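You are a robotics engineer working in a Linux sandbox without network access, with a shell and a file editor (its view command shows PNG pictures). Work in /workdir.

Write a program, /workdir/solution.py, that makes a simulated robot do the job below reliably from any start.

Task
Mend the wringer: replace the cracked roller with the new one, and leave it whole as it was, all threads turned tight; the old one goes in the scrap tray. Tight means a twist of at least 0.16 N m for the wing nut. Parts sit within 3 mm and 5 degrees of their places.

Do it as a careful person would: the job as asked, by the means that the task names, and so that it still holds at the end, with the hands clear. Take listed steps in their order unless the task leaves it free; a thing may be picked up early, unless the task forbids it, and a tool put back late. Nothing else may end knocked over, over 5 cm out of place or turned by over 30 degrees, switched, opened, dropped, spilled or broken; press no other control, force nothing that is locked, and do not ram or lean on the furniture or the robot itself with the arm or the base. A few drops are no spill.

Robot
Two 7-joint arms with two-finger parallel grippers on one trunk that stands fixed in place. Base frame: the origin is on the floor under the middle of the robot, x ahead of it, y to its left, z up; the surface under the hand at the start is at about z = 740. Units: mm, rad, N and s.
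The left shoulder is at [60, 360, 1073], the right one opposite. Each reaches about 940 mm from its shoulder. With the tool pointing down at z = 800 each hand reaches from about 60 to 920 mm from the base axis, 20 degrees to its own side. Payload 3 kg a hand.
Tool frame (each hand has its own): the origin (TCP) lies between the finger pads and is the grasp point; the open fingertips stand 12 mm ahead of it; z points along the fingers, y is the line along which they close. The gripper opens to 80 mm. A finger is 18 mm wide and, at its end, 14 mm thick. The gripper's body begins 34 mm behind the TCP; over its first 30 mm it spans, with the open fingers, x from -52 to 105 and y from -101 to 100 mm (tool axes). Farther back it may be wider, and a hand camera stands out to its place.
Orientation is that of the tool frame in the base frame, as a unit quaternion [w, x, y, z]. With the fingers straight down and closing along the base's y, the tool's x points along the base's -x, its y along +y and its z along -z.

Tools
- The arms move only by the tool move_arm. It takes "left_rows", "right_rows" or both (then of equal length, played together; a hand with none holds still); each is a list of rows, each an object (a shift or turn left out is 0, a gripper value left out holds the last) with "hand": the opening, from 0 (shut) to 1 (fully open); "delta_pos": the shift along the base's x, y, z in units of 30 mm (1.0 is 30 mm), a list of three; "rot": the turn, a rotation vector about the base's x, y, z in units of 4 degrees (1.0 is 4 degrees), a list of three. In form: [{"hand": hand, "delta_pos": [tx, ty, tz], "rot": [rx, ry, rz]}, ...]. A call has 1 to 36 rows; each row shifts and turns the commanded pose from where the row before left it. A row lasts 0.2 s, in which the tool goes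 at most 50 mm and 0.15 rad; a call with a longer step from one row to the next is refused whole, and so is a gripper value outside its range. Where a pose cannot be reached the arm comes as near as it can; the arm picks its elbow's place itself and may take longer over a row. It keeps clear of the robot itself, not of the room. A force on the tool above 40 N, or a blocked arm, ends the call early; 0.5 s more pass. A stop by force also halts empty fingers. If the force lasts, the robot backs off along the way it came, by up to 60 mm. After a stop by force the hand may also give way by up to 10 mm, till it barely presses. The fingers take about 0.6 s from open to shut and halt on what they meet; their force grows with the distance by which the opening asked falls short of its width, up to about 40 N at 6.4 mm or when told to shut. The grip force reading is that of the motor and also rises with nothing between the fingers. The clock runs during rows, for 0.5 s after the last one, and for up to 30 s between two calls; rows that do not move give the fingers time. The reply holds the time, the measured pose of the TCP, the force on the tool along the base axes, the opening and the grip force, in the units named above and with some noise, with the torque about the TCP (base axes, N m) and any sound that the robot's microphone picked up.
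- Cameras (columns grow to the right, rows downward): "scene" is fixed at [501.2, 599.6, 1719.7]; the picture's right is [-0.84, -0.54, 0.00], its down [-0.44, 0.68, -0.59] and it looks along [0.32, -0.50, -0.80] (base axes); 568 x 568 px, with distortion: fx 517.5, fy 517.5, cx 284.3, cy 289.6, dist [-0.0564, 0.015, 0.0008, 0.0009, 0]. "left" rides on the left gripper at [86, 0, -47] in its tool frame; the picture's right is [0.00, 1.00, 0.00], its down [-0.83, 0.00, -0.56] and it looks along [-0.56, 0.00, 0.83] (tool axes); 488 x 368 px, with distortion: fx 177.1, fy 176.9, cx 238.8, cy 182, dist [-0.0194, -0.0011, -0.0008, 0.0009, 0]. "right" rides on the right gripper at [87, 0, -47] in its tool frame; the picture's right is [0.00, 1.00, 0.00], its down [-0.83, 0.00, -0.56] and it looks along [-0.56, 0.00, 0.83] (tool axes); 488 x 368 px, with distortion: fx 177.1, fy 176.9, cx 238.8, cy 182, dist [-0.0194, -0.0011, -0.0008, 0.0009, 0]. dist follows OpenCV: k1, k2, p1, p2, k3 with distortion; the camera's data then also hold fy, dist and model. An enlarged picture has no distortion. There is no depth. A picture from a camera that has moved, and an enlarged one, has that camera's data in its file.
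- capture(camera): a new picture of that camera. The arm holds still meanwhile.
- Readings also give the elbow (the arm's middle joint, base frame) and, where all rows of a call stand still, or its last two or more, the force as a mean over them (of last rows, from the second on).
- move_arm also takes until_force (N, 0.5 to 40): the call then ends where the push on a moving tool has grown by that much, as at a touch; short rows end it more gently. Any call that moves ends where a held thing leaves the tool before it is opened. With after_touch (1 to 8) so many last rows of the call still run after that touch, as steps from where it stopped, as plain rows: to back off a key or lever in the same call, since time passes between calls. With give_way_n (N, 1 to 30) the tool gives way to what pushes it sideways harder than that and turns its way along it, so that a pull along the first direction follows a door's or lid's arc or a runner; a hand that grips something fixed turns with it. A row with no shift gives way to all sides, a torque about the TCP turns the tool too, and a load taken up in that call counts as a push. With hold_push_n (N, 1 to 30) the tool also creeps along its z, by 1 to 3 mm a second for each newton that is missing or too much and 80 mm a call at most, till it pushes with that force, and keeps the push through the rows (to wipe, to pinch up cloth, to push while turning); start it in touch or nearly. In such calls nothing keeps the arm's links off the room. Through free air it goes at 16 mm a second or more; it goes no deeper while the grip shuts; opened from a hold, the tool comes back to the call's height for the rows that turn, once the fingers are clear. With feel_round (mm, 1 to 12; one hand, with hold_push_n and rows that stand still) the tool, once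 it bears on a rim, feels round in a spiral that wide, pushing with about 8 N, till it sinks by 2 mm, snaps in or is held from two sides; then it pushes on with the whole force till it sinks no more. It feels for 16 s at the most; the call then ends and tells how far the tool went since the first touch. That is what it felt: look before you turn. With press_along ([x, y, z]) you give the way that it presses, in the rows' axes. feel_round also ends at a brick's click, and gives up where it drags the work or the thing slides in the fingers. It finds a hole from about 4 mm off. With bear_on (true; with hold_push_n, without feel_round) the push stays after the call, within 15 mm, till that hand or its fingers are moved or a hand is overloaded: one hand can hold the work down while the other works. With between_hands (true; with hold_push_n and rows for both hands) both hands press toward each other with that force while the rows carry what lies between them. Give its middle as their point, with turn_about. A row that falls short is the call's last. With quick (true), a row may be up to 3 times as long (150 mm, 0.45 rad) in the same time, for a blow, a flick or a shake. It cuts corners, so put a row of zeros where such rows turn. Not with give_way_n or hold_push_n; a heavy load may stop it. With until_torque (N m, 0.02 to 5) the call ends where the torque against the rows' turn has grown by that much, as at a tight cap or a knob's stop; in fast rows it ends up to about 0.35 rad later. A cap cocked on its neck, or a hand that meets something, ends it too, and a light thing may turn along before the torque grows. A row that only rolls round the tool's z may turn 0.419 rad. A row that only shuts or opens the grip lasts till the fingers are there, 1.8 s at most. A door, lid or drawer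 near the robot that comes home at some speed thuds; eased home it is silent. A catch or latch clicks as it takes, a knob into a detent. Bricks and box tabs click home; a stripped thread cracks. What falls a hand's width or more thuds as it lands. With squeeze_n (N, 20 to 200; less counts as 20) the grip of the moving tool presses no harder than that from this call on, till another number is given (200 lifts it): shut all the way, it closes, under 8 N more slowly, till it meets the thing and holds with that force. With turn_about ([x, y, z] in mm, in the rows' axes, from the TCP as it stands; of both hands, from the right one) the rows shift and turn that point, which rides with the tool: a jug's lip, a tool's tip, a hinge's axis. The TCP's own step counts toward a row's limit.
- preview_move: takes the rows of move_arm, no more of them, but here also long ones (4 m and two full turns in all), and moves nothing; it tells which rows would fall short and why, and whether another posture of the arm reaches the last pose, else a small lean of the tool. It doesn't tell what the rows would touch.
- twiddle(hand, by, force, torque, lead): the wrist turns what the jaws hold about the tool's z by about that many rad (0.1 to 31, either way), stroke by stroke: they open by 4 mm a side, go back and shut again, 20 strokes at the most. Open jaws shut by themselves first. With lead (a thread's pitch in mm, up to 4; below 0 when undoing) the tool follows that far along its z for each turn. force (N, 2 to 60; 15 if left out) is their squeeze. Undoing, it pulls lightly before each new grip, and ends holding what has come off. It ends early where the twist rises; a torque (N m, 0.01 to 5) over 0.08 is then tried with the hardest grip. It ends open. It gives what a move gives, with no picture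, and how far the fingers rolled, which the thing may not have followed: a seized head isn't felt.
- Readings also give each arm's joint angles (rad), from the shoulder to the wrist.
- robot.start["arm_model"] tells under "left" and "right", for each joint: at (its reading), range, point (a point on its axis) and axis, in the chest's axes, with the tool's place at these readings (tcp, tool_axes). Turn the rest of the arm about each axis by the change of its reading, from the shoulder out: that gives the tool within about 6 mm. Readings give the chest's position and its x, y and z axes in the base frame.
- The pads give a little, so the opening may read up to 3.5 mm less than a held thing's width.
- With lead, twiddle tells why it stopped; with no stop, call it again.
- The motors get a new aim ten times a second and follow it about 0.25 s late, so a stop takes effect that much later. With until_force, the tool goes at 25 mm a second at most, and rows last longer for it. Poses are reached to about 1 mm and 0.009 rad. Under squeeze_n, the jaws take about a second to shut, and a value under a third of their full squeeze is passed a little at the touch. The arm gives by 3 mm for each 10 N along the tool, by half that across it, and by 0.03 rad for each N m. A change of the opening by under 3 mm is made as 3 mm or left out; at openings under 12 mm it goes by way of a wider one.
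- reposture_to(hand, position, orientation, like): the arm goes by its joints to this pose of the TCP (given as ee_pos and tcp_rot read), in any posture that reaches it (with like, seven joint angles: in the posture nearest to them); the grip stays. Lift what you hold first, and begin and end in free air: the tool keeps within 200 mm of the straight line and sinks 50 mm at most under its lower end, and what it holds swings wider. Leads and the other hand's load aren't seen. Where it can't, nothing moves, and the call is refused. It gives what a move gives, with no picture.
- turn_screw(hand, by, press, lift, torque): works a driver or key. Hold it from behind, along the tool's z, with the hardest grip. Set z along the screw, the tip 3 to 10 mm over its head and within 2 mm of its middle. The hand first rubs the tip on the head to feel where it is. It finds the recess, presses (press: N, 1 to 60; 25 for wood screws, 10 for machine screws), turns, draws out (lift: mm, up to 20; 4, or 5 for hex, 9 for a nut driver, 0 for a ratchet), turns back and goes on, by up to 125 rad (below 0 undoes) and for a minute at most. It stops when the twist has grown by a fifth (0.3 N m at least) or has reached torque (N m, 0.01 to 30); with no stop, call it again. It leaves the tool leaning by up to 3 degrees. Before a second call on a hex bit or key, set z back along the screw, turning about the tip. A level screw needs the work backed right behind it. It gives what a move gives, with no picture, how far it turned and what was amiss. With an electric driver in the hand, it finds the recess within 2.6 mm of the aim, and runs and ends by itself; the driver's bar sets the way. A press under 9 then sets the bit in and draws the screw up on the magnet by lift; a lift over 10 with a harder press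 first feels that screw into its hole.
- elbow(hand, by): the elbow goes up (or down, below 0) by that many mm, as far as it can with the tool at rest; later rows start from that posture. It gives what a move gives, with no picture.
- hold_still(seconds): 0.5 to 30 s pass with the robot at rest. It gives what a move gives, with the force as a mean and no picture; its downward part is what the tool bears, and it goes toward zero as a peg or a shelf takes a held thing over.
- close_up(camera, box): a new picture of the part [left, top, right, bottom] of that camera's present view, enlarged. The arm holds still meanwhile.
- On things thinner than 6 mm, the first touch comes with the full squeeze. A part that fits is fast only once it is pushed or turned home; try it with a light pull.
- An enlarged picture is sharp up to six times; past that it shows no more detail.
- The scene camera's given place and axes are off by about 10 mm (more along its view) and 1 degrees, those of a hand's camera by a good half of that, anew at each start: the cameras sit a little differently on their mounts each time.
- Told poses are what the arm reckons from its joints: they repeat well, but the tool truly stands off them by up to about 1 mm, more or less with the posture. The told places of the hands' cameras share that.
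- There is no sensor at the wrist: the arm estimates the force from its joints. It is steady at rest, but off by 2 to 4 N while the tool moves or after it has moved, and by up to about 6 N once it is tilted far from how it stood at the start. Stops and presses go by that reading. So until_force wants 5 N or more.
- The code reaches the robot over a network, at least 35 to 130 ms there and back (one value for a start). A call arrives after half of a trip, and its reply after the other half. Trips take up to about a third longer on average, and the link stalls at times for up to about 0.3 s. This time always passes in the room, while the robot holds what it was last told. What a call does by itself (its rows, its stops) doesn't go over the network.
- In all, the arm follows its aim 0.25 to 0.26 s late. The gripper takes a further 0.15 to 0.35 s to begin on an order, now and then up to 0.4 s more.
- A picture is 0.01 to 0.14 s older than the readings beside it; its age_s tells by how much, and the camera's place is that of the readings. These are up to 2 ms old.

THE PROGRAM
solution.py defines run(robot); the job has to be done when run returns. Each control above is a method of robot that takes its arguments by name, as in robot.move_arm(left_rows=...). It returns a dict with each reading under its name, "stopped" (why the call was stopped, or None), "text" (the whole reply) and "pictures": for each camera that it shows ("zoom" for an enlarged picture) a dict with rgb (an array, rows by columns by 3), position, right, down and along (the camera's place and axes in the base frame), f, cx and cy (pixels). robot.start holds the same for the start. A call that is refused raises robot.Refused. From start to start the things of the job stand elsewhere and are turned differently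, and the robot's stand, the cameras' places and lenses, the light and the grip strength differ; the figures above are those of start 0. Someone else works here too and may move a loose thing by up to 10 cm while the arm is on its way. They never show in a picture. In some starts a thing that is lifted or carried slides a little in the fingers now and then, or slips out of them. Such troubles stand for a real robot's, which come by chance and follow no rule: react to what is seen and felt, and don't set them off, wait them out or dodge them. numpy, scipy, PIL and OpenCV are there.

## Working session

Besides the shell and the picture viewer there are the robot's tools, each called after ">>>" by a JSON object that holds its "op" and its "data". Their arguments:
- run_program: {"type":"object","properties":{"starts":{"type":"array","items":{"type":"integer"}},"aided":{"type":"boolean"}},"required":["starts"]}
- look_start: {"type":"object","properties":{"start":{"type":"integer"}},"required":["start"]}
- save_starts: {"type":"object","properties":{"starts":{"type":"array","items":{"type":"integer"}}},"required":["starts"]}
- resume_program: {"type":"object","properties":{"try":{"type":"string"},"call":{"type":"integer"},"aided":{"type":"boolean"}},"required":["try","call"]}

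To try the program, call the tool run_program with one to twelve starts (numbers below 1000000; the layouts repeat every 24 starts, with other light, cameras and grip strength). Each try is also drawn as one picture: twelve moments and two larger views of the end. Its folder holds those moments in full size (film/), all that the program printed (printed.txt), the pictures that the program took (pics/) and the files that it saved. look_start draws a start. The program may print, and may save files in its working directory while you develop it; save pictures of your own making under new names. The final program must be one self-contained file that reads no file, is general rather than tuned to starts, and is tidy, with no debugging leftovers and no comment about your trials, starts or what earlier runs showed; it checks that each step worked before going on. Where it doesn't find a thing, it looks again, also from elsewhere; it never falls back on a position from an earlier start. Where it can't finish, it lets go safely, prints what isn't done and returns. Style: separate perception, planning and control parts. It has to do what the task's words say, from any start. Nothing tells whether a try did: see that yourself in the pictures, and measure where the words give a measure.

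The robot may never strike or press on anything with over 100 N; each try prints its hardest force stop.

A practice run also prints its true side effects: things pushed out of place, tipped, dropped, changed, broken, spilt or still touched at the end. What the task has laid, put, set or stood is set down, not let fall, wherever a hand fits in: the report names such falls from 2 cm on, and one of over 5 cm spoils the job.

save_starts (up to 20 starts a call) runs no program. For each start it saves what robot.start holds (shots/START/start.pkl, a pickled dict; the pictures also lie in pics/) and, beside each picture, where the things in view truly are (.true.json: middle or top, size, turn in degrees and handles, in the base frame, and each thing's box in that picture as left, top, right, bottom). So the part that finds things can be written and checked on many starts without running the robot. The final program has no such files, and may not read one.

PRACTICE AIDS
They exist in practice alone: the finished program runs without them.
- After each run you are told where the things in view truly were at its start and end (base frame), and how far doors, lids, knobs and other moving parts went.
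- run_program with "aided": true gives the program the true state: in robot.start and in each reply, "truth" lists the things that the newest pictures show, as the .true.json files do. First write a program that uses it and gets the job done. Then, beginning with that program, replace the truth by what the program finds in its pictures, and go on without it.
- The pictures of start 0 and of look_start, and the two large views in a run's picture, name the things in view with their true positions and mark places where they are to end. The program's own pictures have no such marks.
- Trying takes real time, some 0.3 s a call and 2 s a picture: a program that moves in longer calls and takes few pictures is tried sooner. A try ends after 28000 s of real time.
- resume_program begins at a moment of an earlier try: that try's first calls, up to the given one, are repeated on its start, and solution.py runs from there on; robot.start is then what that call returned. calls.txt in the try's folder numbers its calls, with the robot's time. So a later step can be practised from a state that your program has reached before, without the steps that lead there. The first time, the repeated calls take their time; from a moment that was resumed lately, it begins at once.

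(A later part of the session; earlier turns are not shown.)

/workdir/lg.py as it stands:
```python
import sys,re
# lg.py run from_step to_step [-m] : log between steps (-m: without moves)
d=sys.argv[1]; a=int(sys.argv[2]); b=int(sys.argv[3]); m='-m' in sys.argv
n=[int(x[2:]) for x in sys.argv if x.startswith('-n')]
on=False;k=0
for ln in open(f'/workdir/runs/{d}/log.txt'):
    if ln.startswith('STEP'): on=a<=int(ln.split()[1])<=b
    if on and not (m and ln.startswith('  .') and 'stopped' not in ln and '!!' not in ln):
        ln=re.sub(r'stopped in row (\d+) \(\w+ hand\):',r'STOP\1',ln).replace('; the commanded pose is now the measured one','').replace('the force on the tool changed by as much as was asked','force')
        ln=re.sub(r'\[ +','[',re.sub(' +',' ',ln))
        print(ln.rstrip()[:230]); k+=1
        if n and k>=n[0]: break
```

```bash
cd /workdir && ls && wc -l src/* && python3 lg.py 020_start1 11 11 | head -80
```

```text
build.py
cal1.pkl
dev.py
ed.py
harness.py
lg.py
lib0.py
mont.py
old
pics
runs
shots
solution.py
src
start0
t1.py
t2.py
t3.py
t4.py
tab.py
ut.py
v
  198 src/1_geometry.py
  135 src/2_parts.py
  321 src/3_perception.py
  310 src/4_planning.py
  159 src/5_control.py
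  557 src/6_job.py
 1680 total
STEP 11 tighten the left wing nut call 483 t=836.7
 .484 t840 r n11 [560.6 -400.9 1091.1] y0.3 F[-2.2 1.1 0.2] Tz-0.06 g54.1 j7=-0.06
 .485 t845 l n24 [719.7 132.9 986.2] y-153.8 F[2.8 1.3 -0.9] Tz0.07 g54.1 j7=-2.22
 .487 t847 l n8 [719.8 133.2 986. ] y26.7 F[3. 2.1 0.3] Tz-0.02 g54.1 j7=0.77
 fit74 take_hold nut q=0.90 [719.9 133.4 926.8|-158.6 p-0.1 r-0.1] from [720.0 133.7 927.9|24.4 p0.1 r0.2] n6 1.3s
 .489 t850 l n3 [719.7 132.8 962.5] y21.6 F[1.4 0.5 0. ] Tz-0.05 g54.1 j7=0.69
 .490 t852 l n9 [719.8 133. 929.6] y21.7 F[2.8 0.6 2.3] Tz0.08 g54.1 j7=0.69
 .491 t854 l n1 [719.4 134. 929.8] y21.7 F[0.6 1.8 1.7] Tz0.06 g16.9 j7=0.69
 .492 t861 l n36 [720.3 134.4 929.1] y-153.8 F[3.6 4.7 0.1] Tz0.13 g16.9 j7=-2.17
 .493 t862 l n1 [719.4 133.2 930. ] y-153.9 F[4.6 3. 0.8] Tz-0.04 g53.8 j7=-2.17
 .494 t865 l n8 [719.5 132.7 930.3] y26.8 F[2. 0.8 -0.3] Tz0.00 g53.8 j7=0.77
 .495 t866 l n1 [719.6 132.8 929.8] y25.8 F[2.4 0.8 0.5] Tz0.07 g53.8 j7=0.76
 .496 t867 l n1 [719.2 133.7 929.8] y25.9 F[1.2 1.2 0.5] Tz0.15 g16.9 j7=0.76
 .497 t875 l n36 [720.7 134.4 929.4] y-154.1 F[4.2 3.2 -0.9] Tz0.09 g16.9 j7=-2.17
 .498 t876 l n1 [720.7 134.2 929.4] y-154.0 F[0.3 2.1 -0.9] Tz0.08 g53.8 j7=-2.17
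 .499 t878 l n8 [719.5 132.9 929.8] y26.1 F[1.7 2.7 -2.5] Tz0.13 g53.8 j7=0.76
 .500 t879 l n1 [719.6 133.2 930.1] y25.8 F[1.6 3.3 -2.4] Tz0.11 g53.8 j7=0.76
 .501 t881 l n1 [719.5 133.9 930.1] y25.8 F[-0.1 4.6 -2.1] Tz0.01 g16.9 j7=0.76
 .502 t885 l n36 [720. 134.3 930. ] y-28.5 F[1.9 3.6 -1.2] Tz0.15 g16.1 j7=-0.13 STOP12 the torque grew by the amount asked
 . still 0.15 -0.08
 .504 t887 l n1 [720. 134.3 930. ] y-28.5 F[1.1 3.2 -1.2] Tz0.12 g54.1 j7=-0.13
 . still 0.12 -0.07
 .506 t890 l n4 [719.8 134.3 984.7] y-28.5 F[2.2 2.6 -0.7] Tz0.09 g54.1 j7=-0.13
Setback (tighten the left wing nut): the left wing nut is not tight yet.
 .507 t894 l n19 [720. 132.5 985.1] y-154.0 F[2.8 0.3 -1.4] Tz0.01 g54.1 j7=-2.20
 .509 t896 l n8 [719.7 132.7 985.3] y26.5 F[3.4 0.6 -0.8] Tz0.06 g54.1 j7=0.78
 fit75 take_hold nut q=0.61 [719.9 134.0 926.1|176.9 p0.3 r-0.6] from [719.9 133.4 925.4|151.5 p0.0 r-0.2] n6 1.4s
 .511 t899 l n5 [719.7 133.1 961.4] y-3.4 F[-0.8 2.1 0.3] Tz-0.09 g54.1 j7=0.29
 .512 t902 l n9 [719.7 133. 929.4] y-3.3 F[1.3 1. 0.5] Tz0.23 g54.1 j7=0.29
 .513 t903 l n1 [719.7 134. 929.5] y-3.2 F[0.4 2.5 0. ] Tz0.14 g16.9 j7=0.29
 .514 t906 l n31 [719.9 134. 929.5] y-37.3 F[2.5 2.2 -1. ] Tz0.10 g16.6 j7=-0.26 STOP8 the torque grew by the amount asked
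 . still 0.07 0.0
 .516 t909 l n1 [719.9 134. 929.5] y-37.3 F[1.8 1.2 -1.1] Tz0.00 g53.8 j7=-0.26
 . still 0.0 -0.04
 .518 t911 l n4 [719.7 134. 984.4] y-37.3 F[2.6 0.2 -0.8] Tz0.14 g53.8 j7=-0.27
Setback (tighten the left wing nut): the left wing nut is not tight yet.
 .519 t915 l n18 [720.4 134.5 983.8] y-153.9 F[3.9 1.6 0.6] Tz0.09 g53.8 j7=-2.19
 .521 t918 l n8 [720.2 134.5 984.2] y26.5 F[1. 0.1 0.7] Tz0.00 g53.8 j7=0.78
 fit76 take_hold nut q=0.85 [720.3 133.5 926.3|177.6 p0.0 r-0.4] from [719.9 134.0 926.0|142.8 p0.6 r-0.4] n6 1.4s
 .523 t921 l n5 [720.4 133.5 961.8] y-2.5 F[2.3 2.1 0.6] Tz-0.12 g53.8 j7=0.31
 .524 t923 l n9 [720. 133.1 928.9] y-2.5 F[2.1 0.1 -2.4] Tz0.17 g53.8 j7=0.31
 .525 t924 l n1 [720. 133.9 929. ] y-2.4 F[1.5 2.6 -1.4] Tz0.15 g16.9 j7=0.31
 .526 t927 l n31 [720.1 133.8 929. ] y-37.5 F[2.4 1.6 -1.1] Tz0.19 g16.9 j7=-0.27 STOP8 the torque grew by the amount asked
 . still 0.17 0.01
 .528 t929 l n1 [720.1 133.8 929. ] y-37.3 F[2.4 0.6 -1.1] Tz0.06 g53.8 j7=-0.26
 . still 0.06 -0.02
 .530 t932 l n4 [720.5 133.6 984. ] y-37.3 F[2.5 1.5 -1.2] Tz-0.02 g53.8 j7=-0.27
Setback (tighten the left wing nut): the left wing nut is not tight yet.
 .531 t936 l n18 [720.2 133.4 984.7] y-154.2 F[1.7 0.2 0.1] Tz0.01 g53.8 j7=-2.19
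 .533 t938 l n8 [720.2 134.1 984. ] y26.3 F[1.9 -0.1 0.2] Tz-0.03 g53.8 j7=0.79
 fit77 take_hold nut q=0.82 [719.9 133.5 925.5|177.1 p0.1 r-0.6] from [720.3 133.5 926.2|142.6 p0.3 r-0.3] n6 1.3s
 .535 t941 l n5 [719.7 133.9 960.8] y-3.1 F[1.9 0.5 -0.2] Tz0.09 g53.8 j7=0.30
 .536 t944 l n8 [720.1 134.3 929.3] y-3.1 F[2.5 1.1 -0.7] Tz0.09 g53.8 j7=0.30
 .537 t945 l n1 [720.2 134.3 929.3] y-3.0 F[2.3 0.9 -0.8] Tz0.08 g16.9 j7=0.30
 .538 t947 l n31 [720.3 134.2 929.4] y-28.8 F[0.7 1.2 1.4] Tz0.07 g16.1 j7=-0.11 STOP7 the torque grew by the amount asked
 . still 0.08 -0.03
 .540 t950 l n1 [720.3 134.2 929.4] y-28.7 F[0.8 1.3 1.3] Tz0.01 g54.1 j7=-0.11
 . still 0.01 -0.03
 .542 t952 l n4 [720.1 134. 984. ] y-28.7 F[3. 0.7 -2.1] Tz-0.06 g54.1 j7=-0.12
Setback (tighten the left wing nut): the left wing nut is not tight yet.
 .543 t956 l n19 [720.1 134.2 984.1] y-153.8 F[1.1 1.3 0.4] Tz-0.08 g54.1 j7=-2.18
 .545 t959 l n8 [720.4 133.9 984.1] y26.9 F[3. 1.4 -0.2] Tz-0.02 g54.1 j7=0.80
 fit78 take_hold nut q=0.82 [720.1 133.6 926.2|177.7 p0.5 r-0.5] from [719.9 133.5 925.4|151.2 p0.4 r-0.5] n6 1.4s
 .547 t962 l n5 [720.2 134.2 960.9] y-2.5 F[2.2 2.4 -0.8] Tz0.10 g54.1 j7=0.31
 .548 t964 l n8 [720.3 134.3 929.5] y-2.4 F[2. 0.9 1.1] Tz0.02 g54.1 j7=0.32
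 .549 t965 l n1 [720.2 134. 929.6] y-2.4 F[1.7 0.4 0.6] Tz0.09 g16.9 j7=0.32
 .550 t968 l n31 [720.3 133.8 929.6] y-30.0 F[2.5 1. 1.5] Tz0.18 g16.1 j7=-0.13 STOP7 the torque grew by the amount asked
 . still 0.18 0.05
 .552 t970 l n1 [720.3 133.8 929.6] y-29.9 F[2.3 0.8 1.5] Tz0.13 g54.1 j7=-0.13
 . still 0.13 0.06
 .554 t972 l n4 [720.2 134.1 984.7] y-29.9 F[2.3 1.7 -1.6] Tz-0.11 g54.1 j7=-0.14
Setback (tighten the left wing nut): the left wing nut is not tight yet.
 .555 t977 l n19 [720.4 133.8 984.8] y-154.0 F[1. 1.1 -0.5] Tz0.03 g54.1 j7=-2.18
 .557 t979 l n8 [720.5 133.7 985.2] y26.2 F[1.2 2. 0. ] Tz-0.05 g54.1 j7=0.79
 fit79 take_hold nut q=0.84 [720.4 133.4 926.4|177.4 p0.5 r-0.5] from [720.1 133.6 926.1|150.1 p0.7 r-0.2] n6 1.5s
 .559 t982 l n5 [720.8 133. 961.7] y-2.9 F[2.1 0.6 -0.3] Tz0.22 g54.1 j7=0.31
 .560 t985 l n9 [720.8 133.7 929.2] y-2.7 F[1.4 0.3 0.4] Tz-0.01 g54.1 j7=0.32
 .561 t986 l n1 [720.8 134.1 929.2] y-2.7 F[2.3 2.5 0.6] Tz0.07 g16.9 j7=0.31
 .562 t989 l n31 [721. 133.7 929.3] y-28.5 F[2.3 2.2 0.3] Tz0.21 g16.1 j7=-0.11 STOP7 the torque grew by the amount asked
 . still 0.23 0.04
```

```bash
cd /workdir && cat src/1_geometry.py src/2_*.py
```

```text
"""Mend a wringer: take it apart, swap the cracked roller for the new one, and build it up again.

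Lengths are in mm and angles in degrees. A pose is a 4 x 4 matrix in the base frame. In a
part's own frame, x runs along the part and z points up.
"""
import functools
import itertools
from dataclasses import dataclass

import cv2
import numpy as np
from scipy.ndimage import binary_fill_holes
from scipy.spatial.transform import Rotation


class Setback(Exception):
    """An attempt went wrong, and may be made again."""


class Failure(Exception):
    """The job cannot be finished."""


# ======================================================================================
# Geometry
# ======================================================================================

X, Y, Z = np.eye(3)


def make_pose(position, rotation):
    pose = np.eye(4)
    pose[:3, :3], pose[:3, 3] = rotation, position
    return pose


def shift(x=0.0, y=0.0, z=0.0):
    return make_pose((x, y, z), np.eye(3))


def from_twist(twist):
    return make_pose(twist[:3], Rotation.from_rotvec(twist[3:], degrees=True).as_matrix())


def to_twist(pose):
    return np.r_[pose[:3, 3], Rotation.from_matrix(pose[:3, :3]).as_rotvec(degrees=True)]


def turn(axis, angle):
    return from_twist(np.r_[0, 0, 0, angle * axis])


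def inverse(pose):
    return make_pose(-pose[:3, :3].T @ pose[:3, 3], pose[:3, :3].T)


def transform(pose, points):
    return np.asarray(points, float) @ pose[:3, :3].T + pose[:3, 3]


def place_of(pose):
    return pose[:3, 3].copy()


def blend(first, second, share):
    return first @ from_twist(share * to_twist(inverse(first) @ second))


def raised(pose, height):
    return shift(z=height) @ pose


def backed(tool, distance):
    return tool @ shift(z=-distance)


def heading(pose):
    """The direction of a pose's x axis, seen from above."""
    return np.degrees(np.arctan2(pose[1, 0], pose[0, 0]))


def angle_between(first, second):
    return np.degrees(np.arccos(np.clip(first @ second, -1, 1)))


def slant(pose):
    return angle_between(pose[:3, 2], Z)


def separation(first, second):
    return np.linalg.norm(place_of(first) - place_of(second))


def wrap(angle, period=360.0):
    return (angle + period / 2) % period - period / 2


def unit(vectors):
    return vectors / np.maximum(np.linalg.norm(vectors, axis=-1, keepdims=True), 1e-9)


def prism(polygon, span, pose=np.eye(4)):
    """The two rings of corners of a convex, counter-clockwise polygon drawn out along z."""
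    return transform(pose, [np.c_[polygon, np.full(len(polygon), z)] for z in span])


def box(xs, ys, zs):
    (x0, x1), (y0, y1) = sorted(xs), sorted(ys)
    return prism([(x0, y0), (x1, y0), (x1, y1), (x0, y1)], zs)


def cylinder(radius, span, pose=np.eye(4)):
    angles = np.linspace(0, 2 * np.pi, 32, endpoint=False)
    return prism(radius * np.c_[np.cos(angles), np.sin(angles)], span, pose)


class Shape:
    """A union of prisms, kept as the planes of their faces and as their edges."""

    def __init__(self, prisms, grain=12):
        self.prisms = prisms
        normals, anchors, starts, ends, faces, self.first_faces = [], [], [], [], [], []
        for bottom, top in prisms:
            first, count = len(normals), len(bottom)
            this, after = np.arange(count), np.roll(np.arange(count), -1)
            up = unit(top[0] - bottom[0])
            self.first_faces.append(first)
            normals += [*unit(np.cross(bottom[after] - bottom, up)), -up, up]
            anchors += [*bottom, bottom[0], top[0]]
            starts += [*bottom, *top, *bottom[after]]
            ends += [*bottom[after], *top[after], *top[after]]
            faces += [*(first + np.c_[np.tile(this, 3), np.r_[np.repeat([count, count + 1], count), after]])]
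        self.normals, self.starts, self.faces = np.array(normals), np.array(starts), np.array(faces)
        self.offsets = (self.normals * anchors).sum(1)
        self.spans = np.array(ends) - self.starts
        self.sharp = (self.normals[self.faces[:, 0]] * self.normals[self.faces[:, 1]]).sum(1) < 0.85
        self.skeleton = np.r_[self.starts[::2], self.edge_points(self.sharp, grain)[0]]
        self.radius = np.linalg.norm(self.starts, axis=1).max()

    def bottom(self, pose):
        return transform(pose, self.starts)[:, 2].min()

    def resting(self, roll):
        """The pose in which the shape, rolled about its x axis, touches the plane z = 0."""
        return raised(turn(X, roll), -self.bottom(turn(X, roll)))

    def distances(self, points):
        """About how far each point lies outside each prism; negative inside."""
        return np.maximum.reduceat(points @ self.normals.T - self.offsets, self.first_faces, axis=-1)

    def edge_points(self, chosen, spacing):
        """Points along the chosen edges, each with the stretch of edge that it stands for."""
        starts, spans = self.starts[chosen], self.spans[chosen]
        counts = np.ceil(np.linalg.norm(spans, axis=1) / spacing).astype(int)
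        edge = np.repeat(np.arange(len(counts)), counts)
        index = np.arange(counts.sum()) - np.repeat(np.cumsum(counts) - counts, counts)
        steps = spans[edge] / counts[edge, None]
        return starts[edge] + steps * (index[:, None] + 0.5), steps

    def outline(self, eye, spacing):
        """Points on the silhouette and the creases that face an eye, but not on seams."""
        facing = (self.normals @ eye > self.offsets)[self.faces]
        points, steps = self.edge_points((facing[:, 0] != facing[:, 1]) | (self.sharp & facing[:, 0]), spacing)
        alone = (self.distances(points) < 0.2).sum(1) == 1
        return points[alone], steps[alone]

    def hides(self, eye, points):
        """Which points lie behind the shape, seen from an eye."""
        rate = ((points - eye) @ self.normals.T).astype(np.float32)
        rate[np.abs(rate) < 1e-6] = 1e-6
        crossing = (self.offsets - 0.15 - self.normals @ eye).astype(np.float32) / rate
        enter = np.maximum.reduceat(np.where(rate < 0, crossing, 0), self.first_faces, axis=1)
        leave = np.minimum.reduceat(np.where(rate > 0, crossing, 1), self.first_faces, axis=1)
        return (enter < np.minimum(leave, 1)).any(1)


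class Thing:
    """A shape and where it is."""

    def __init__(self, shape, pose):
        self.shape, self.pose = shape, pose

    def points(self):
        return transform(self.pose, self.shape.skeleton)

    def distance(self, points):
        return self.shape.distances(transform(inverse(self.pose), points)).min(-1)

    def hides(self, eye, points):
        to_local = inverse(self.pose)
        return self.shape.hides(transform(to_local, eye), transform(to_local, points))

    def gap_to(self, other):
        """About how much room there is between two things; exact only when it is small."""
        apart = separation(self.pose, other.pose) - self.shape.radius - other.shape.radius
        if apart > 30:
            return apart
        return min(self.distance(other.points()).min(), other.distance(self.points()).min())


# ======================================================================================
# The things of the job
# ======================================================================================

TABLE_HEIGHT = 740.0
BOTH = (1, -1)
LYING = turn(Y, 90)
STUD_X, STUD_TOP = 134.0, 182.0
THREAD_PITCH = 1.25

FRAME = Shape(
    [box((-160, 160), (-45, 45), (0, 16)), cylinder(22, (-100, 100), shift(z=60) @ LYING)]
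    + [solid for end in BOTH for solid in (
        box((end * 124, end * 144), (-28, 28), (16.3, 140)),
        box((end * 102, end * 124), (-28, 28), (16.3, 96)),
        cylinder(4, (140, STUD_TOP - 0.7), shift(end * STUD_X)))]
    + [solid for end in BOTH for side in BOTH for solid in (
        box((end * 106, end * 124), (side * 15.5, side * 28), (96, 140)),
        box((end * 102, end * 106), (side * 9, side * 28), (96, 140)))])
CRANK_ROOM = Shape([box((-240, -144), (-20, 20), (0, 70))])


@dataclass(frozen=True, eq=False)
class Kind:
    """What is known of a sort of part."""

    shape: Shape
    tint: tuple                 # weights of log red, green and blue by which it stands out from the table
    patch: tuple                # length, width and height of the area that shows this tint from above
    rests: tuple = (0,)         # the rolls about its x axis at which it can lie on the table
    width: float = 0.0          # between the fingers
    grip_heights: tuple = ()    # of the grasp point above its origin, the best first
    pinches: tuple = ()         # points at which fingers closing along its x axis can take it when toppled
    pinch_width: float = 0.0
    entry: float = 0.0          # how far above its seat it is clear of the wringer
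    round: bool = False


ROLLER_SHAPE = Shape([cylinder(22, (-100, 100), LYING), cylinder(8, (-122, 122), LYING)])
NEW_ROLLER, OLD_ROLLER = (
    Kind(ROLLER_SHAPE, tint, (200, 42, 22), width=44, grip_heights=(1, 4, 7), entry=58, round=True)
    for tint in ((0, 0.2, 0.8), (0, 1.5, -1)))
YOKE = Kind(
    Shape([box((-107, 107), (-11, 11), (7, 23))]
          + [box((end * 107, end * 123), (-13, 13), (-23, 23)) for end in BOTH]),
    (1.6, -0.9, -0.3), (246, 22, 35), rests=(0, 90, 180), width=22, grip_heights=(14,),
    pinches=tuple((end * 115, y, z) for end in BOTH for y in (-8, 0, 8) for z in (-8, -13, -18)), pinch_width=16,
    entry=28)
BAR = Kind(
    Shape([box((-152, 152), (-17, 17), (-8, 8))]
          + [cylinder(5, (8.25, 8.26), shift(end * STUD_X)) for end in BOTH]),
    (1, 0.5, -0.6), (304, 34, 16), width=34, grip_heights=(5, 7.5), entry=24)
NUT = Kind(
    Shape([cylinder(9, (-11, 0)), cylinder(4.6, (0.25, 0.26))]
          + [prism([(7, -8.5), (18.2, -2.9), (21.2, 9.4), (13.2, 11.3), (7, -0.5)], (-2, 2),
                   turn(Z, angle) @ turn(X, 90)) for angle in (0, 180)]),
    (-0.3, 1.5, -1.1), (24, 14, 11), rests=(0, 90, 122), width=18, grip_heights=(1.8, 3.2, 4.6),
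    pinches=((0, 0, 9),), pinch_width=42, entry=7)
TRAY = Kind(
    Shape([box((-133, 133), (side * 47.5, side * 49.5), (0, 24)) for side in BOTH]
          + [box((end * 142.5, end * 144.5), (-38, 38), (0, 24)) for end in BOTH]),
    (-1, 0, 1), (286, 96, 18))
RACK = Kind(Shape([box((-75, 75), (-72, 72), (0, 8))]), (1, 0.5, -0.6), (146, 146, 8))


class Part(Thing):
    """A loose thing. Its seat is its pose in the wringer's frame when that is whole."""

    def __init__(self, name, kind, seat=None):
        super().__init__(kind.shape, None)
        self.name, self.kind, self.seat = name, kind, seat
        self.lost = False


class World:
    """Everything that has been found so far."""

    def __init__(self):
        self.frame = Thing(FRAME, None)
        self.nuts = [Part(f"{name} wing nut", NUT, shift(end * STUD_X, 0, 186))
                     for name, end in (("left", 1), ("right", -1))]
        self.bar = Part("pressure bar", BAR, shift(z=166))
        self.yoke = Part("bearing yoke", YOKE, shift(z=135))
        self.old_roller = Part("cracked roller", OLD_ROLLER, shift(z=104))
        self.new_roller = Part("new roller", NEW_ROLLER, shift(z=104))
        self.tray = Part("scrap tray", TRAY)
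        self.rack = Part("rack", RACK)
        self.built_in = [*self.nuts, self.bar, self.yoke, self.old_roller]
        self.table = None

    @property
    def table_height(self):
        return TABLE_HEIGHT if self.frame.pose is None else self.frame.pose[2, 3]

    def things(self, *without):
        every = [self.frame, *self.built_in, self.new_roller, self.tray, self.rack]
        return [thing for thing in every if thing.pose is not None and thing not in without]

    def whole_wringer(self):
        """The shape of the wringer as it stands at first."""
        return Shape(FRAME.prisms + [transform(part.seat, solid)
                                     for part in self.built_in for solid in part.shape.prisms])

    def set_wringer(self, pose):
        self.frame.pose = pose
        for part in self.built_in:
            part.pose = self.seat_of(part)

    def seat_of(self, part):
        return self.frame.pose @ part.seat

    def destinations(self, part):
        """The poses that will do for a part at the end, the best first."""
        if part is self.old_roller:
            return [self.tray.pose @ shift(x, 0, 26) for x in (0, 10, -10)]
        return [self.seat_of(part) @ turn(Z, angle) for angle in ((0, 60, 120) if part.kind is NUT else (0,))]

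    def is_seated(self, part):
        error = inverse(self.seat_of(part)) @ part.pose
        askew = angle_between(np.abs(error[:3, 0]), X) > 2.5 or (slant(error) > 4.5 and not part.kind.round)
        return np.linalg.norm(place_of(error)) < 2.8 and not askew

    def on_stud(self, nut):
        x, y, z = place_of(nut.pose) - place_of(self.seat_of(nut))
        return np.hypot(x, y) < 4 and -3 < z < NUT.entry + 3 and slant(nut.pose) < 10

    def is_aside(self, part):
        """Whether a part lies clear of the wringer and of the tray."""
        low = part.points()[:, 2].min() < self.table_height + 12
        return low and min(part.gap_to(self.frame), part.gap_to(self.tray)) > 2 and not self.in_tray(part)

    def in_tray(self, part):
        return bool((np.abs(transform(inverse(self.tray.pose), part.points())) < (146, 51, 54)).all())
```

```bash
cd /workdir && cat src/3_perception.py
```

```text
# ======================================================================================
# Perception
# ======================================================================================

GOOD_SUPPORT = 0.58


class Mount:
    """How a camera truly sits, relative to its told pose."""

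    def __init__(self, pose=np.eye(4)):
        self.pose = pose


def told_pose(picture):
    axes = np.c_[picture["right"], picture["down"], picture["along"]]
    return make_pose(picture["position"], Rotation.from_matrix(axes).as_matrix())


class View:
    """A picture as a pinhole image in logarithmic colours, with the hands that stood in it."""

    def __init__(self, picture, mount, hands=()):
        self.f, self.centre = picture["f"], np.array([picture["cx"], picture["cy"]])
        rgb = picture["rgb"]
        if "dist" in picture:
            lenses = [np.array([[self.f, 0, self.centre[0]], [0, fy, self.centre[1]], [0, 0, 1]])
                      for fy in (picture["fy"], self.f)]
            rgb = cv2.undistort(rgb, lenses[0], np.array(picture["dist"], float), None, lenses[1])
        self.colours = cv2.GaussianBlur(np.log(rgb.astype(np.float32) + 30), (0, 0), 0.7)
        self.size = np.array(rgb.shape[1::-1])
        self.told, self.mount, self.hands = told_pose(picture), mount, list(hands)

    @property
    def pose(self):
        return self.told @ self.mount.pose

    def project(self, points):
        """The pixels of base-frame points, and whether they lie inside the picture."""
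        local = transform(inverse(self.pose), points)
        pixels = self.centre + self.f * local[..., :2] / np.maximum(local[..., 2:], 1e-3)
        return pixels, (local[..., 2] > 15) & ((pixels > 3) & (pixels < self.size - 4)).all(-1)

    def sees(self, points, things=()):
        seen = self.project(points)[1]
        for thing in [*self.hands, *things]:
            if seen.any():
                seen[seen] = ~thing.hides(place_of(self.pose), points[seen])
        return seen

    def sample(self, pixels):
        """The colours at a two-dimensional array of pixels."""
        return cv2.remap(self.colours, np.clip(pixels, -9, 9999).astype(np.float32), None,
                         cv2.INTER_LINEAR, borderMode=cv2.BORDER_REPLICATE)

    def tint_map(self, grid, tint, scenery=()):
        """The tint at a grid of points, with NaN where they are not seen."""
        values = self.sample(self.project(grid)[0]) @ np.float32(tint)
        return np.where(self.sees(grid, scenery), values, np.nan)


class Edges:
    """The edges that a thing should show in a view, and the colour steps found across them."""

    FAINTEST = 0.05

    def __init__(self, view, thing, others):
        self.view, self.thing = view, thing
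        eye = place_of(view.pose)
        nearest = max(thing.distance(eye), 40)
        points, steps = thing.shape.outline(transform(inverse(thing.pose), eye), np.clip(6 * nearest / view.f, 0.8, 6))
        seen = view.sees(transform(thing.pose, points), others)
        self.points, steps = points[seen], steps[seen]
        self.to_camera = inverse(view.pose) @ thing.pose
        self.seen_from_camera = transform(self.to_camera, self.points)
        self.scales = view.f / self.seen_from_camera[:, 2]
        self.pixels = view.project(transform(thing.pose, self.points))[0]
        along = view.project(transform(thing.pose, self.points + steps))[0] - self.pixels
        self.lengths = np.minimum(np.linalg.norm(along, axis=1), 10)
        self.tangents = unit(along)
        self.normals = self.tangents[:, ::-1] * [1, -1]

    def spreads(self, doubt):
        """A doubt in mm, as pixels at each point."""
        return np.clip(doubt * self.scales, 1.2, 30)

    def strengths(self, reach):
        """Offsets along the normals in half pixels, and how strong the colour step is at each."""
        offsets = np.arange(-2 * reach - 2, 2 * reach + 3) / 2
        lines = self.pixels[:, None] + offsets[:, None] * self.normals[:, None]
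        colours = sum(self.view.sample(lines + aside * self.tangents[:, None]) for aside in (-1.5, 0, 1.5)) / 3
        return offsets[2:-2], np.linalg.norm(colours[:, 4:] - colours[:, :-4], axis=2)

    def match(self, spreads):
        """For each point, the offset of the likeliest colour step, and how clear that is (0 to 1)."""
        offsets, strength = self.strengths(int(2.5 * spreads.max()) + 1)
        offsets, before, middle, after = offsets[1:-1], strength[:, :-2], strength[:, 1:-1], strength[:, 2:]
        peaks = (middle >= before) & (middle > after) & (middle > self.FAINTEST)
        likelihood = peaks * np.sqrt(middle) * np.exp(-0.5 * (offsets / spreads[:, None]) ** 2)
        best = np.arange(len(middle)), likelihood.argmax(1)
        bend = np.minimum(before[best] - 2 * middle[best] + after[best], -1e-6)
        found = offsets[best[1]] + np.clip((before[best] - after[best]) / bend / 4, -0.5, 0.5)
        return found, peaks[best] * np.minimum(middle[best] / 0.2, 1)

    def jacobians(self):
        """How the points move along their normals with a twist of the thing, and of the camera."""
        seen = self.seen_from_camera
        rate = np.c_[self.normals, -(self.normals * seen[:, :2]).sum(1) / seen[:, 2]] * self.scales[:, None]
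        local = rate @ self.to_camera[:3, :3]
        return np.c_[local, np.radians(np.cross(self.points, local))], -np.c_[rate, np.radians(np.cross(seen, rate))]


def freedom(mm, degrees):
    """Standard deviations of a pose along and about its own axes."""
    return np.r_[np.broadcast_to(mm, 3), np.broadcast_to(degrees, 3)].astype(float)


def level_freedom(pose, mm, degrees):
    """The same, from standard deviations along a pose's heading, across it and upward."""
    shares = (turn(Z, -heading(pose)) @ pose)[:3, :3].T ** 2
    return np.sqrt(np.r_[shares @ np.square(mm), shares @ np.square(degrees)])


def visible_edges(views, things, scenery):
    found = [Edges(view, thing, [*things, *scenery]) for view in views for thing in things]
    return [edges for edges in found if len(edges.points)]


def align(views, things, free, doubt, scenery=(), rounds=8):
    """Moves the things and mounts in `free` until the things' edges lie on those in the views.

    `free` maps each of them to the standard deviations of its present pose, `doubt` is how far
    off the edges may be at first, and `scenery` is what may hide them.
    """
    slots = {item: slice(6 * k, 6 * k + 6) for k, item in enumerate(free)}
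    priors = {item: item.pose for item in free}
    stiffness = 1 / np.concatenate(list(free.values())) ** 2
    for reach in np.geomspace(doubt, 0.3, rounds):
        terms = []
        for edges in visible_edges(views, things, scenery):
            spreads = edges.spreads(reach)
            offsets, clarity = edges.match(spreads)
            rows = np.zeros((len(offsets), len(stiffness)))
            for item, jacobian in zip((edges.thing, edges.view.mount), edges.jacobians()):
                if item in slots:
                    rows[:, slots[item]] = jacobian
            terms.append((rows, offsets, spreads, clarity * edges.lengths / 8))
        if not terms:
            return
        rows, offsets, spreads, weights = map(np.concatenate, zip(*terms))
        drift = np.concatenate([to_twist(inverse(priors[item]) @ item.pose) for item in free])
        step = np.zeros(len(stiffness))
        for tolerance in (2, 1, 0.7, 0.5, 0.5):
            misfit = (offsets - rows @ step) / (tolerance * spreads)
            weighted = rows.T * weights * (1.2 / spreads) / (1 + misfit ** 2) ** 2
            step = np.linalg.solve(weighted @ rows + np.diag(stiffness), weighted @ offsets - stiffness * drift)
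        for item, slot in slots.items():
            item.pose = item.pose @ from_twist(step[slot])


def support(views, things, scenery=()):
    """The share of the things' visible outline that lies on edges in the views."""
    total = matched = 0.0
    for edges in visible_edges(views, things, scenery):
        spreads = edges.spreads(0.3)
        offsets, clarity = edges.match(spreads)
        total += edges.lengths.sum()
        matched += (edges.lengths * np.sqrt(clarity) * (np.abs(offsets) < spreads)).sum()
    return matched / max(total, 150)


def scan(views, thing, leeway, scenery):
    """Moves a thing, within its leeway, to where most colour steps meet its outline."""
    found = visible_edges(views, [thing], scenery)
    if not found:
        return
    rates = np.concatenate([edges.jacobians()[0] for edges in found])
    reach = int(np.clip(4 * np.linalg.norm(rates * leeway, axis=1).mean(), 5, 90))
    gains = np.concatenate([np.tanh(edges.strengths(reach)[1] / 0.3) * edges.lengths[:, None] for edges in found])
    few = slice(None, None, len(rates) // 400 + 1)
    rates, gains = rates[few], np.float32(gains[few])
    random = np.random.default_rng(0)
    elite = random.normal(size=(40, 6)) * 1.3 * leeway
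    for _ in range(7):
        spread = elite - elite.mean(0)
        twists = np.r_[elite, elite.mean(0) + random.normal(size=(1500, len(elite))) @ spread / 5.5]
        blur = max(0.3 * (spread @ rates.T).std(0).mean(), 1)
        soft = cv2.GaussianBlur(gains, (int(6 * blur) | 1, 1), blur)
        columns = np.clip(np.rint(2 * (twists @ rates.T + reach)).astype(int), 0, 4 * reach)
        scores = soft[np.arange(len(rates)), columns].sum(1) * (1 - 0.005 * ((twists / leeway) ** 2).sum(1))
        elite = twists[np.argsort(-scores)[:40]]
    thing.pose = thing.pose @ from_twist(elite[0])


def best_fit(views, shape, guesses, leeway, scenery=()):
    """Fits a shape from each of several poses; gives the best pose and its support."""
    fits = [(None, 0.0)]
    for guess, scans in itertools.product(guesses, (0, 2)):
        thing = Thing(shape, guess)
        for share in (1, 0.4)[:scans]:
            scan(views, thing, share * leeway, scenery)
        align(views, [thing], {thing: leeway}, 1.5, scenery, rounds=6)
        fits.append((thing.pose, support(views, [thing], scenery)))
    return max(fits, key=lambda fit: fit[1])


def level_grid(centre, radius, height, cell):
    axis = np.arange(-radius, radius + cell / 2, cell)
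    xs, ys = np.meshgrid(centre[0] + axis, centre[1] + axis)
    return np.dstack([xs, ys, np.full(xs.shape, height)])


def peaks_of(scores, apart, count):
    """The indices of the highest local maxima of a map."""
    tops = np.argwhere((scores == cv2.dilate(scores, np.ones((apart, apart), np.uint8))) & (scores > 0))
    return sorted(map(tuple, tops), key=lambda index: -scores[index])[:count]


def patch_masks(length, width, cell, angle):
    """Averaging masks for a turned rectangle, and for a strip beside each of its four sides."""
    gap = 4 + 0.1 * width
    grid = level_grid((0, 0), cell * np.ceil((np.hypot(length, width) / 2 + gap + 12) / cell), 0, cell)
    x, y = np.moveaxis(transform(turn(Z, -angle), grid)[..., :2], -1, 0)
    along, across = np.abs(x) < length / 2, np.abs(y) < width / 2
    masks = [along & across]
    masks += [along & (np.abs(side * y - width / 2 - gap - 5) < 5) for side in BOTH]
    masks += [across & (np.abs(end * x - length / 2 - gap - 5) < 5) for end in BOTH]
    return [np.float32(mask / mask.sum()) for mask in masks]


def spot(view, kind, centre, radius, floor, scenery, count=3):
    """Places and headings on a level floor at which a part's tint stands out as its outline would."""
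    length, width, height = kind.patch
    cell = min(4.0, width / 7)
    grid = level_grid(centre, radius + length / 2, floor + height, cell)
    tint = view.tint_map(grid, kind.tint, scenery)
    unseen = np.isnan(tint)
    if unseen.all():
        return []
    tint[unseen] = np.median(tint[~unseen])
    angles = np.arange(0, 180, np.clip(np.degrees(0.6 * width / length), 4, 20))
    scores = []
    for angle in angles:
        inside, *around = [cv2.filter2D(tint, -1, mask) for mask in patch_masks(length, width, cell, angle)]
        scores.append(inside - (np.mean(around, axis=0) + np.max(around, axis=0)) / 2)
    best, which = np.max(scores, axis=0), np.argmax(scores, axis=0)
    return [shift(*grid[index][:2], floor) @ turn(Z, angles[which[index]])
            for index in peaks_of(best, int(40 / cell) | 1, count) if best[index] > 0.1]


def spot_wringer(views):
    """Poses at which the wringer may stand: where two green posts rise at the right distance."""
    cell, heights = 5, TABLE_HEIGHT + np.arange(30, 140, 20)
    column = 0
    for height in heights:
        grid = level_grid((700, 0), 450, height, cell)
        green = np.array([view.tint_map(grid, (-1, 1, 0)) for view in views])
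        votes = np.where(np.isnan(green), 0.25, np.clip(green / 0.15 - 0.9, 0, 1))
        column = column + np.float32(votes.min(0) * ((~np.isnan(green)).sum(0) > 1))
    column = cv2.GaussianBlur(column, (0, 0), 2)
    posts = [(column[index], grid[index][:2]) for index in peaks_of(column, 9, 6)]
    guesses = []
    for (strength, first), (other_strength, second) in itertools.combinations(posts, 2):
        span = (first - second) * np.sign(first[1] - second[1])
        if abs(np.linalg.norm(span) - 246) < 45:
            pose = shift(*(first + second) / 2, TABLE_HEIGHT) @ turn(Z, np.degrees(np.arctan2(span[1], span[0])))
            guesses.append((strength * other_strength, pose))
    return [pose for _, pose in sorted(guesses, key=lambda guess: -guess[0])[:3]]


class TableTop:
    """Where the wood of the table top shows, and where its left and right sides are."""

    CELL = 6

    def __init__(self, views, frame):
        self.grid = level_grid(place_of(frame.pose), 900, frame.pose[2, 3], self.CELL)
        distance = frame.distance(self.grid)
        votes = np.zeros(distance.shape, np.float32)
        for view in views:
            warmth = view.tint_map(self.grid, (1, -1.35, 0.35))
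            beside = warmth[(distance > 40) & (distance < 140) & ~np.isnan(warmth)]
            if len(beside) > 200:
                votes += np.nan_to_num(np.clip(warmth - np.percentile(beside, 65) + 0.08, -0.04, 0.06))
        wood = cv2.morphologyEx(np.uint8(cv2.GaussianBlur(votes, (0, 0), 1) > 0.005), cv2.MORPH_OPEN, np.ones((7, 7)))
        labels = cv2.connectedComponents(wood | (distance < 60))[1]
        top = labels == labels.flat[distance.argmin()]
        near = top[:, np.abs(self.grid[0, :, 0] - frame.pose[0, 3]) < 150]
        ys = np.where(near, self.grid[:, :1, 1], np.nan)[:, near.any(0)]
        self.sides = np.median(np.nanmin(ys, axis=0)), np.median(np.nanmax(ys, axis=0))
        self.top = np.uint8(binary_fill_holes(top))

    def cells(self, points):
        index = np.rint((points[..., :2] - self.grid[0, 0, :2]) / self.CELL)
        return np.clip(index, 0, len(self.top) - 1).astype(np.int32)

    def room(self, taken):
        """Maps of the distance from the table's edge, and from the things in `taken` with their margins."""
        free = np.ones_like(self.top)
        for thing, margin in taken:
            outline = cv2.convexHull(self.cells(thing.points()))
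            cv2.fillConvexPoly(free, outline, 0)
            cv2.polylines(free, [outline], True, 0, int(2 * margin / self.CELL) + 1)
        return [self.CELL * cv2.distanceTransform(area, cv2.DIST_L2, 5) for area in (self.top, free)]


def calibrate(views, wringer, mount):
    """Finds a camera's mount and the wringer's pose from views all round it; gives their support."""
    fits = [(view, *best_fit([view], wringer.shape, [wringer.pose], freedom(10, (0.6, 0.6, 1)))) for view in views]
    good = [(view, pose) for view, pose, quality in fits if quality > GOOD_SUPPORT]
    if len(good) < 4:
        return 0.0
    rows = np.concatenate([np.c_[np.eye(3), -view.pose[:3, :3]] for view, _ in good])
    solution = np.linalg.lstsq(rows, np.concatenate([place_of(pose) for _, pose in good]), rcond=None)[0]
    wringer.pose = shift(*solution[:3]) @ turn(Z, np.median([heading(pose) for _, pose in good]))
    mount.pose = mount.pose @ shift(*solution[3:])
    views = [view for view, _ in good]
    align(views, [wringer], {wringer: freedom(3, (0.1, 0.1, 1)), mount: freedom(4, 0.8)}, 3, rounds=10)
    return support(views, [wringer])
```

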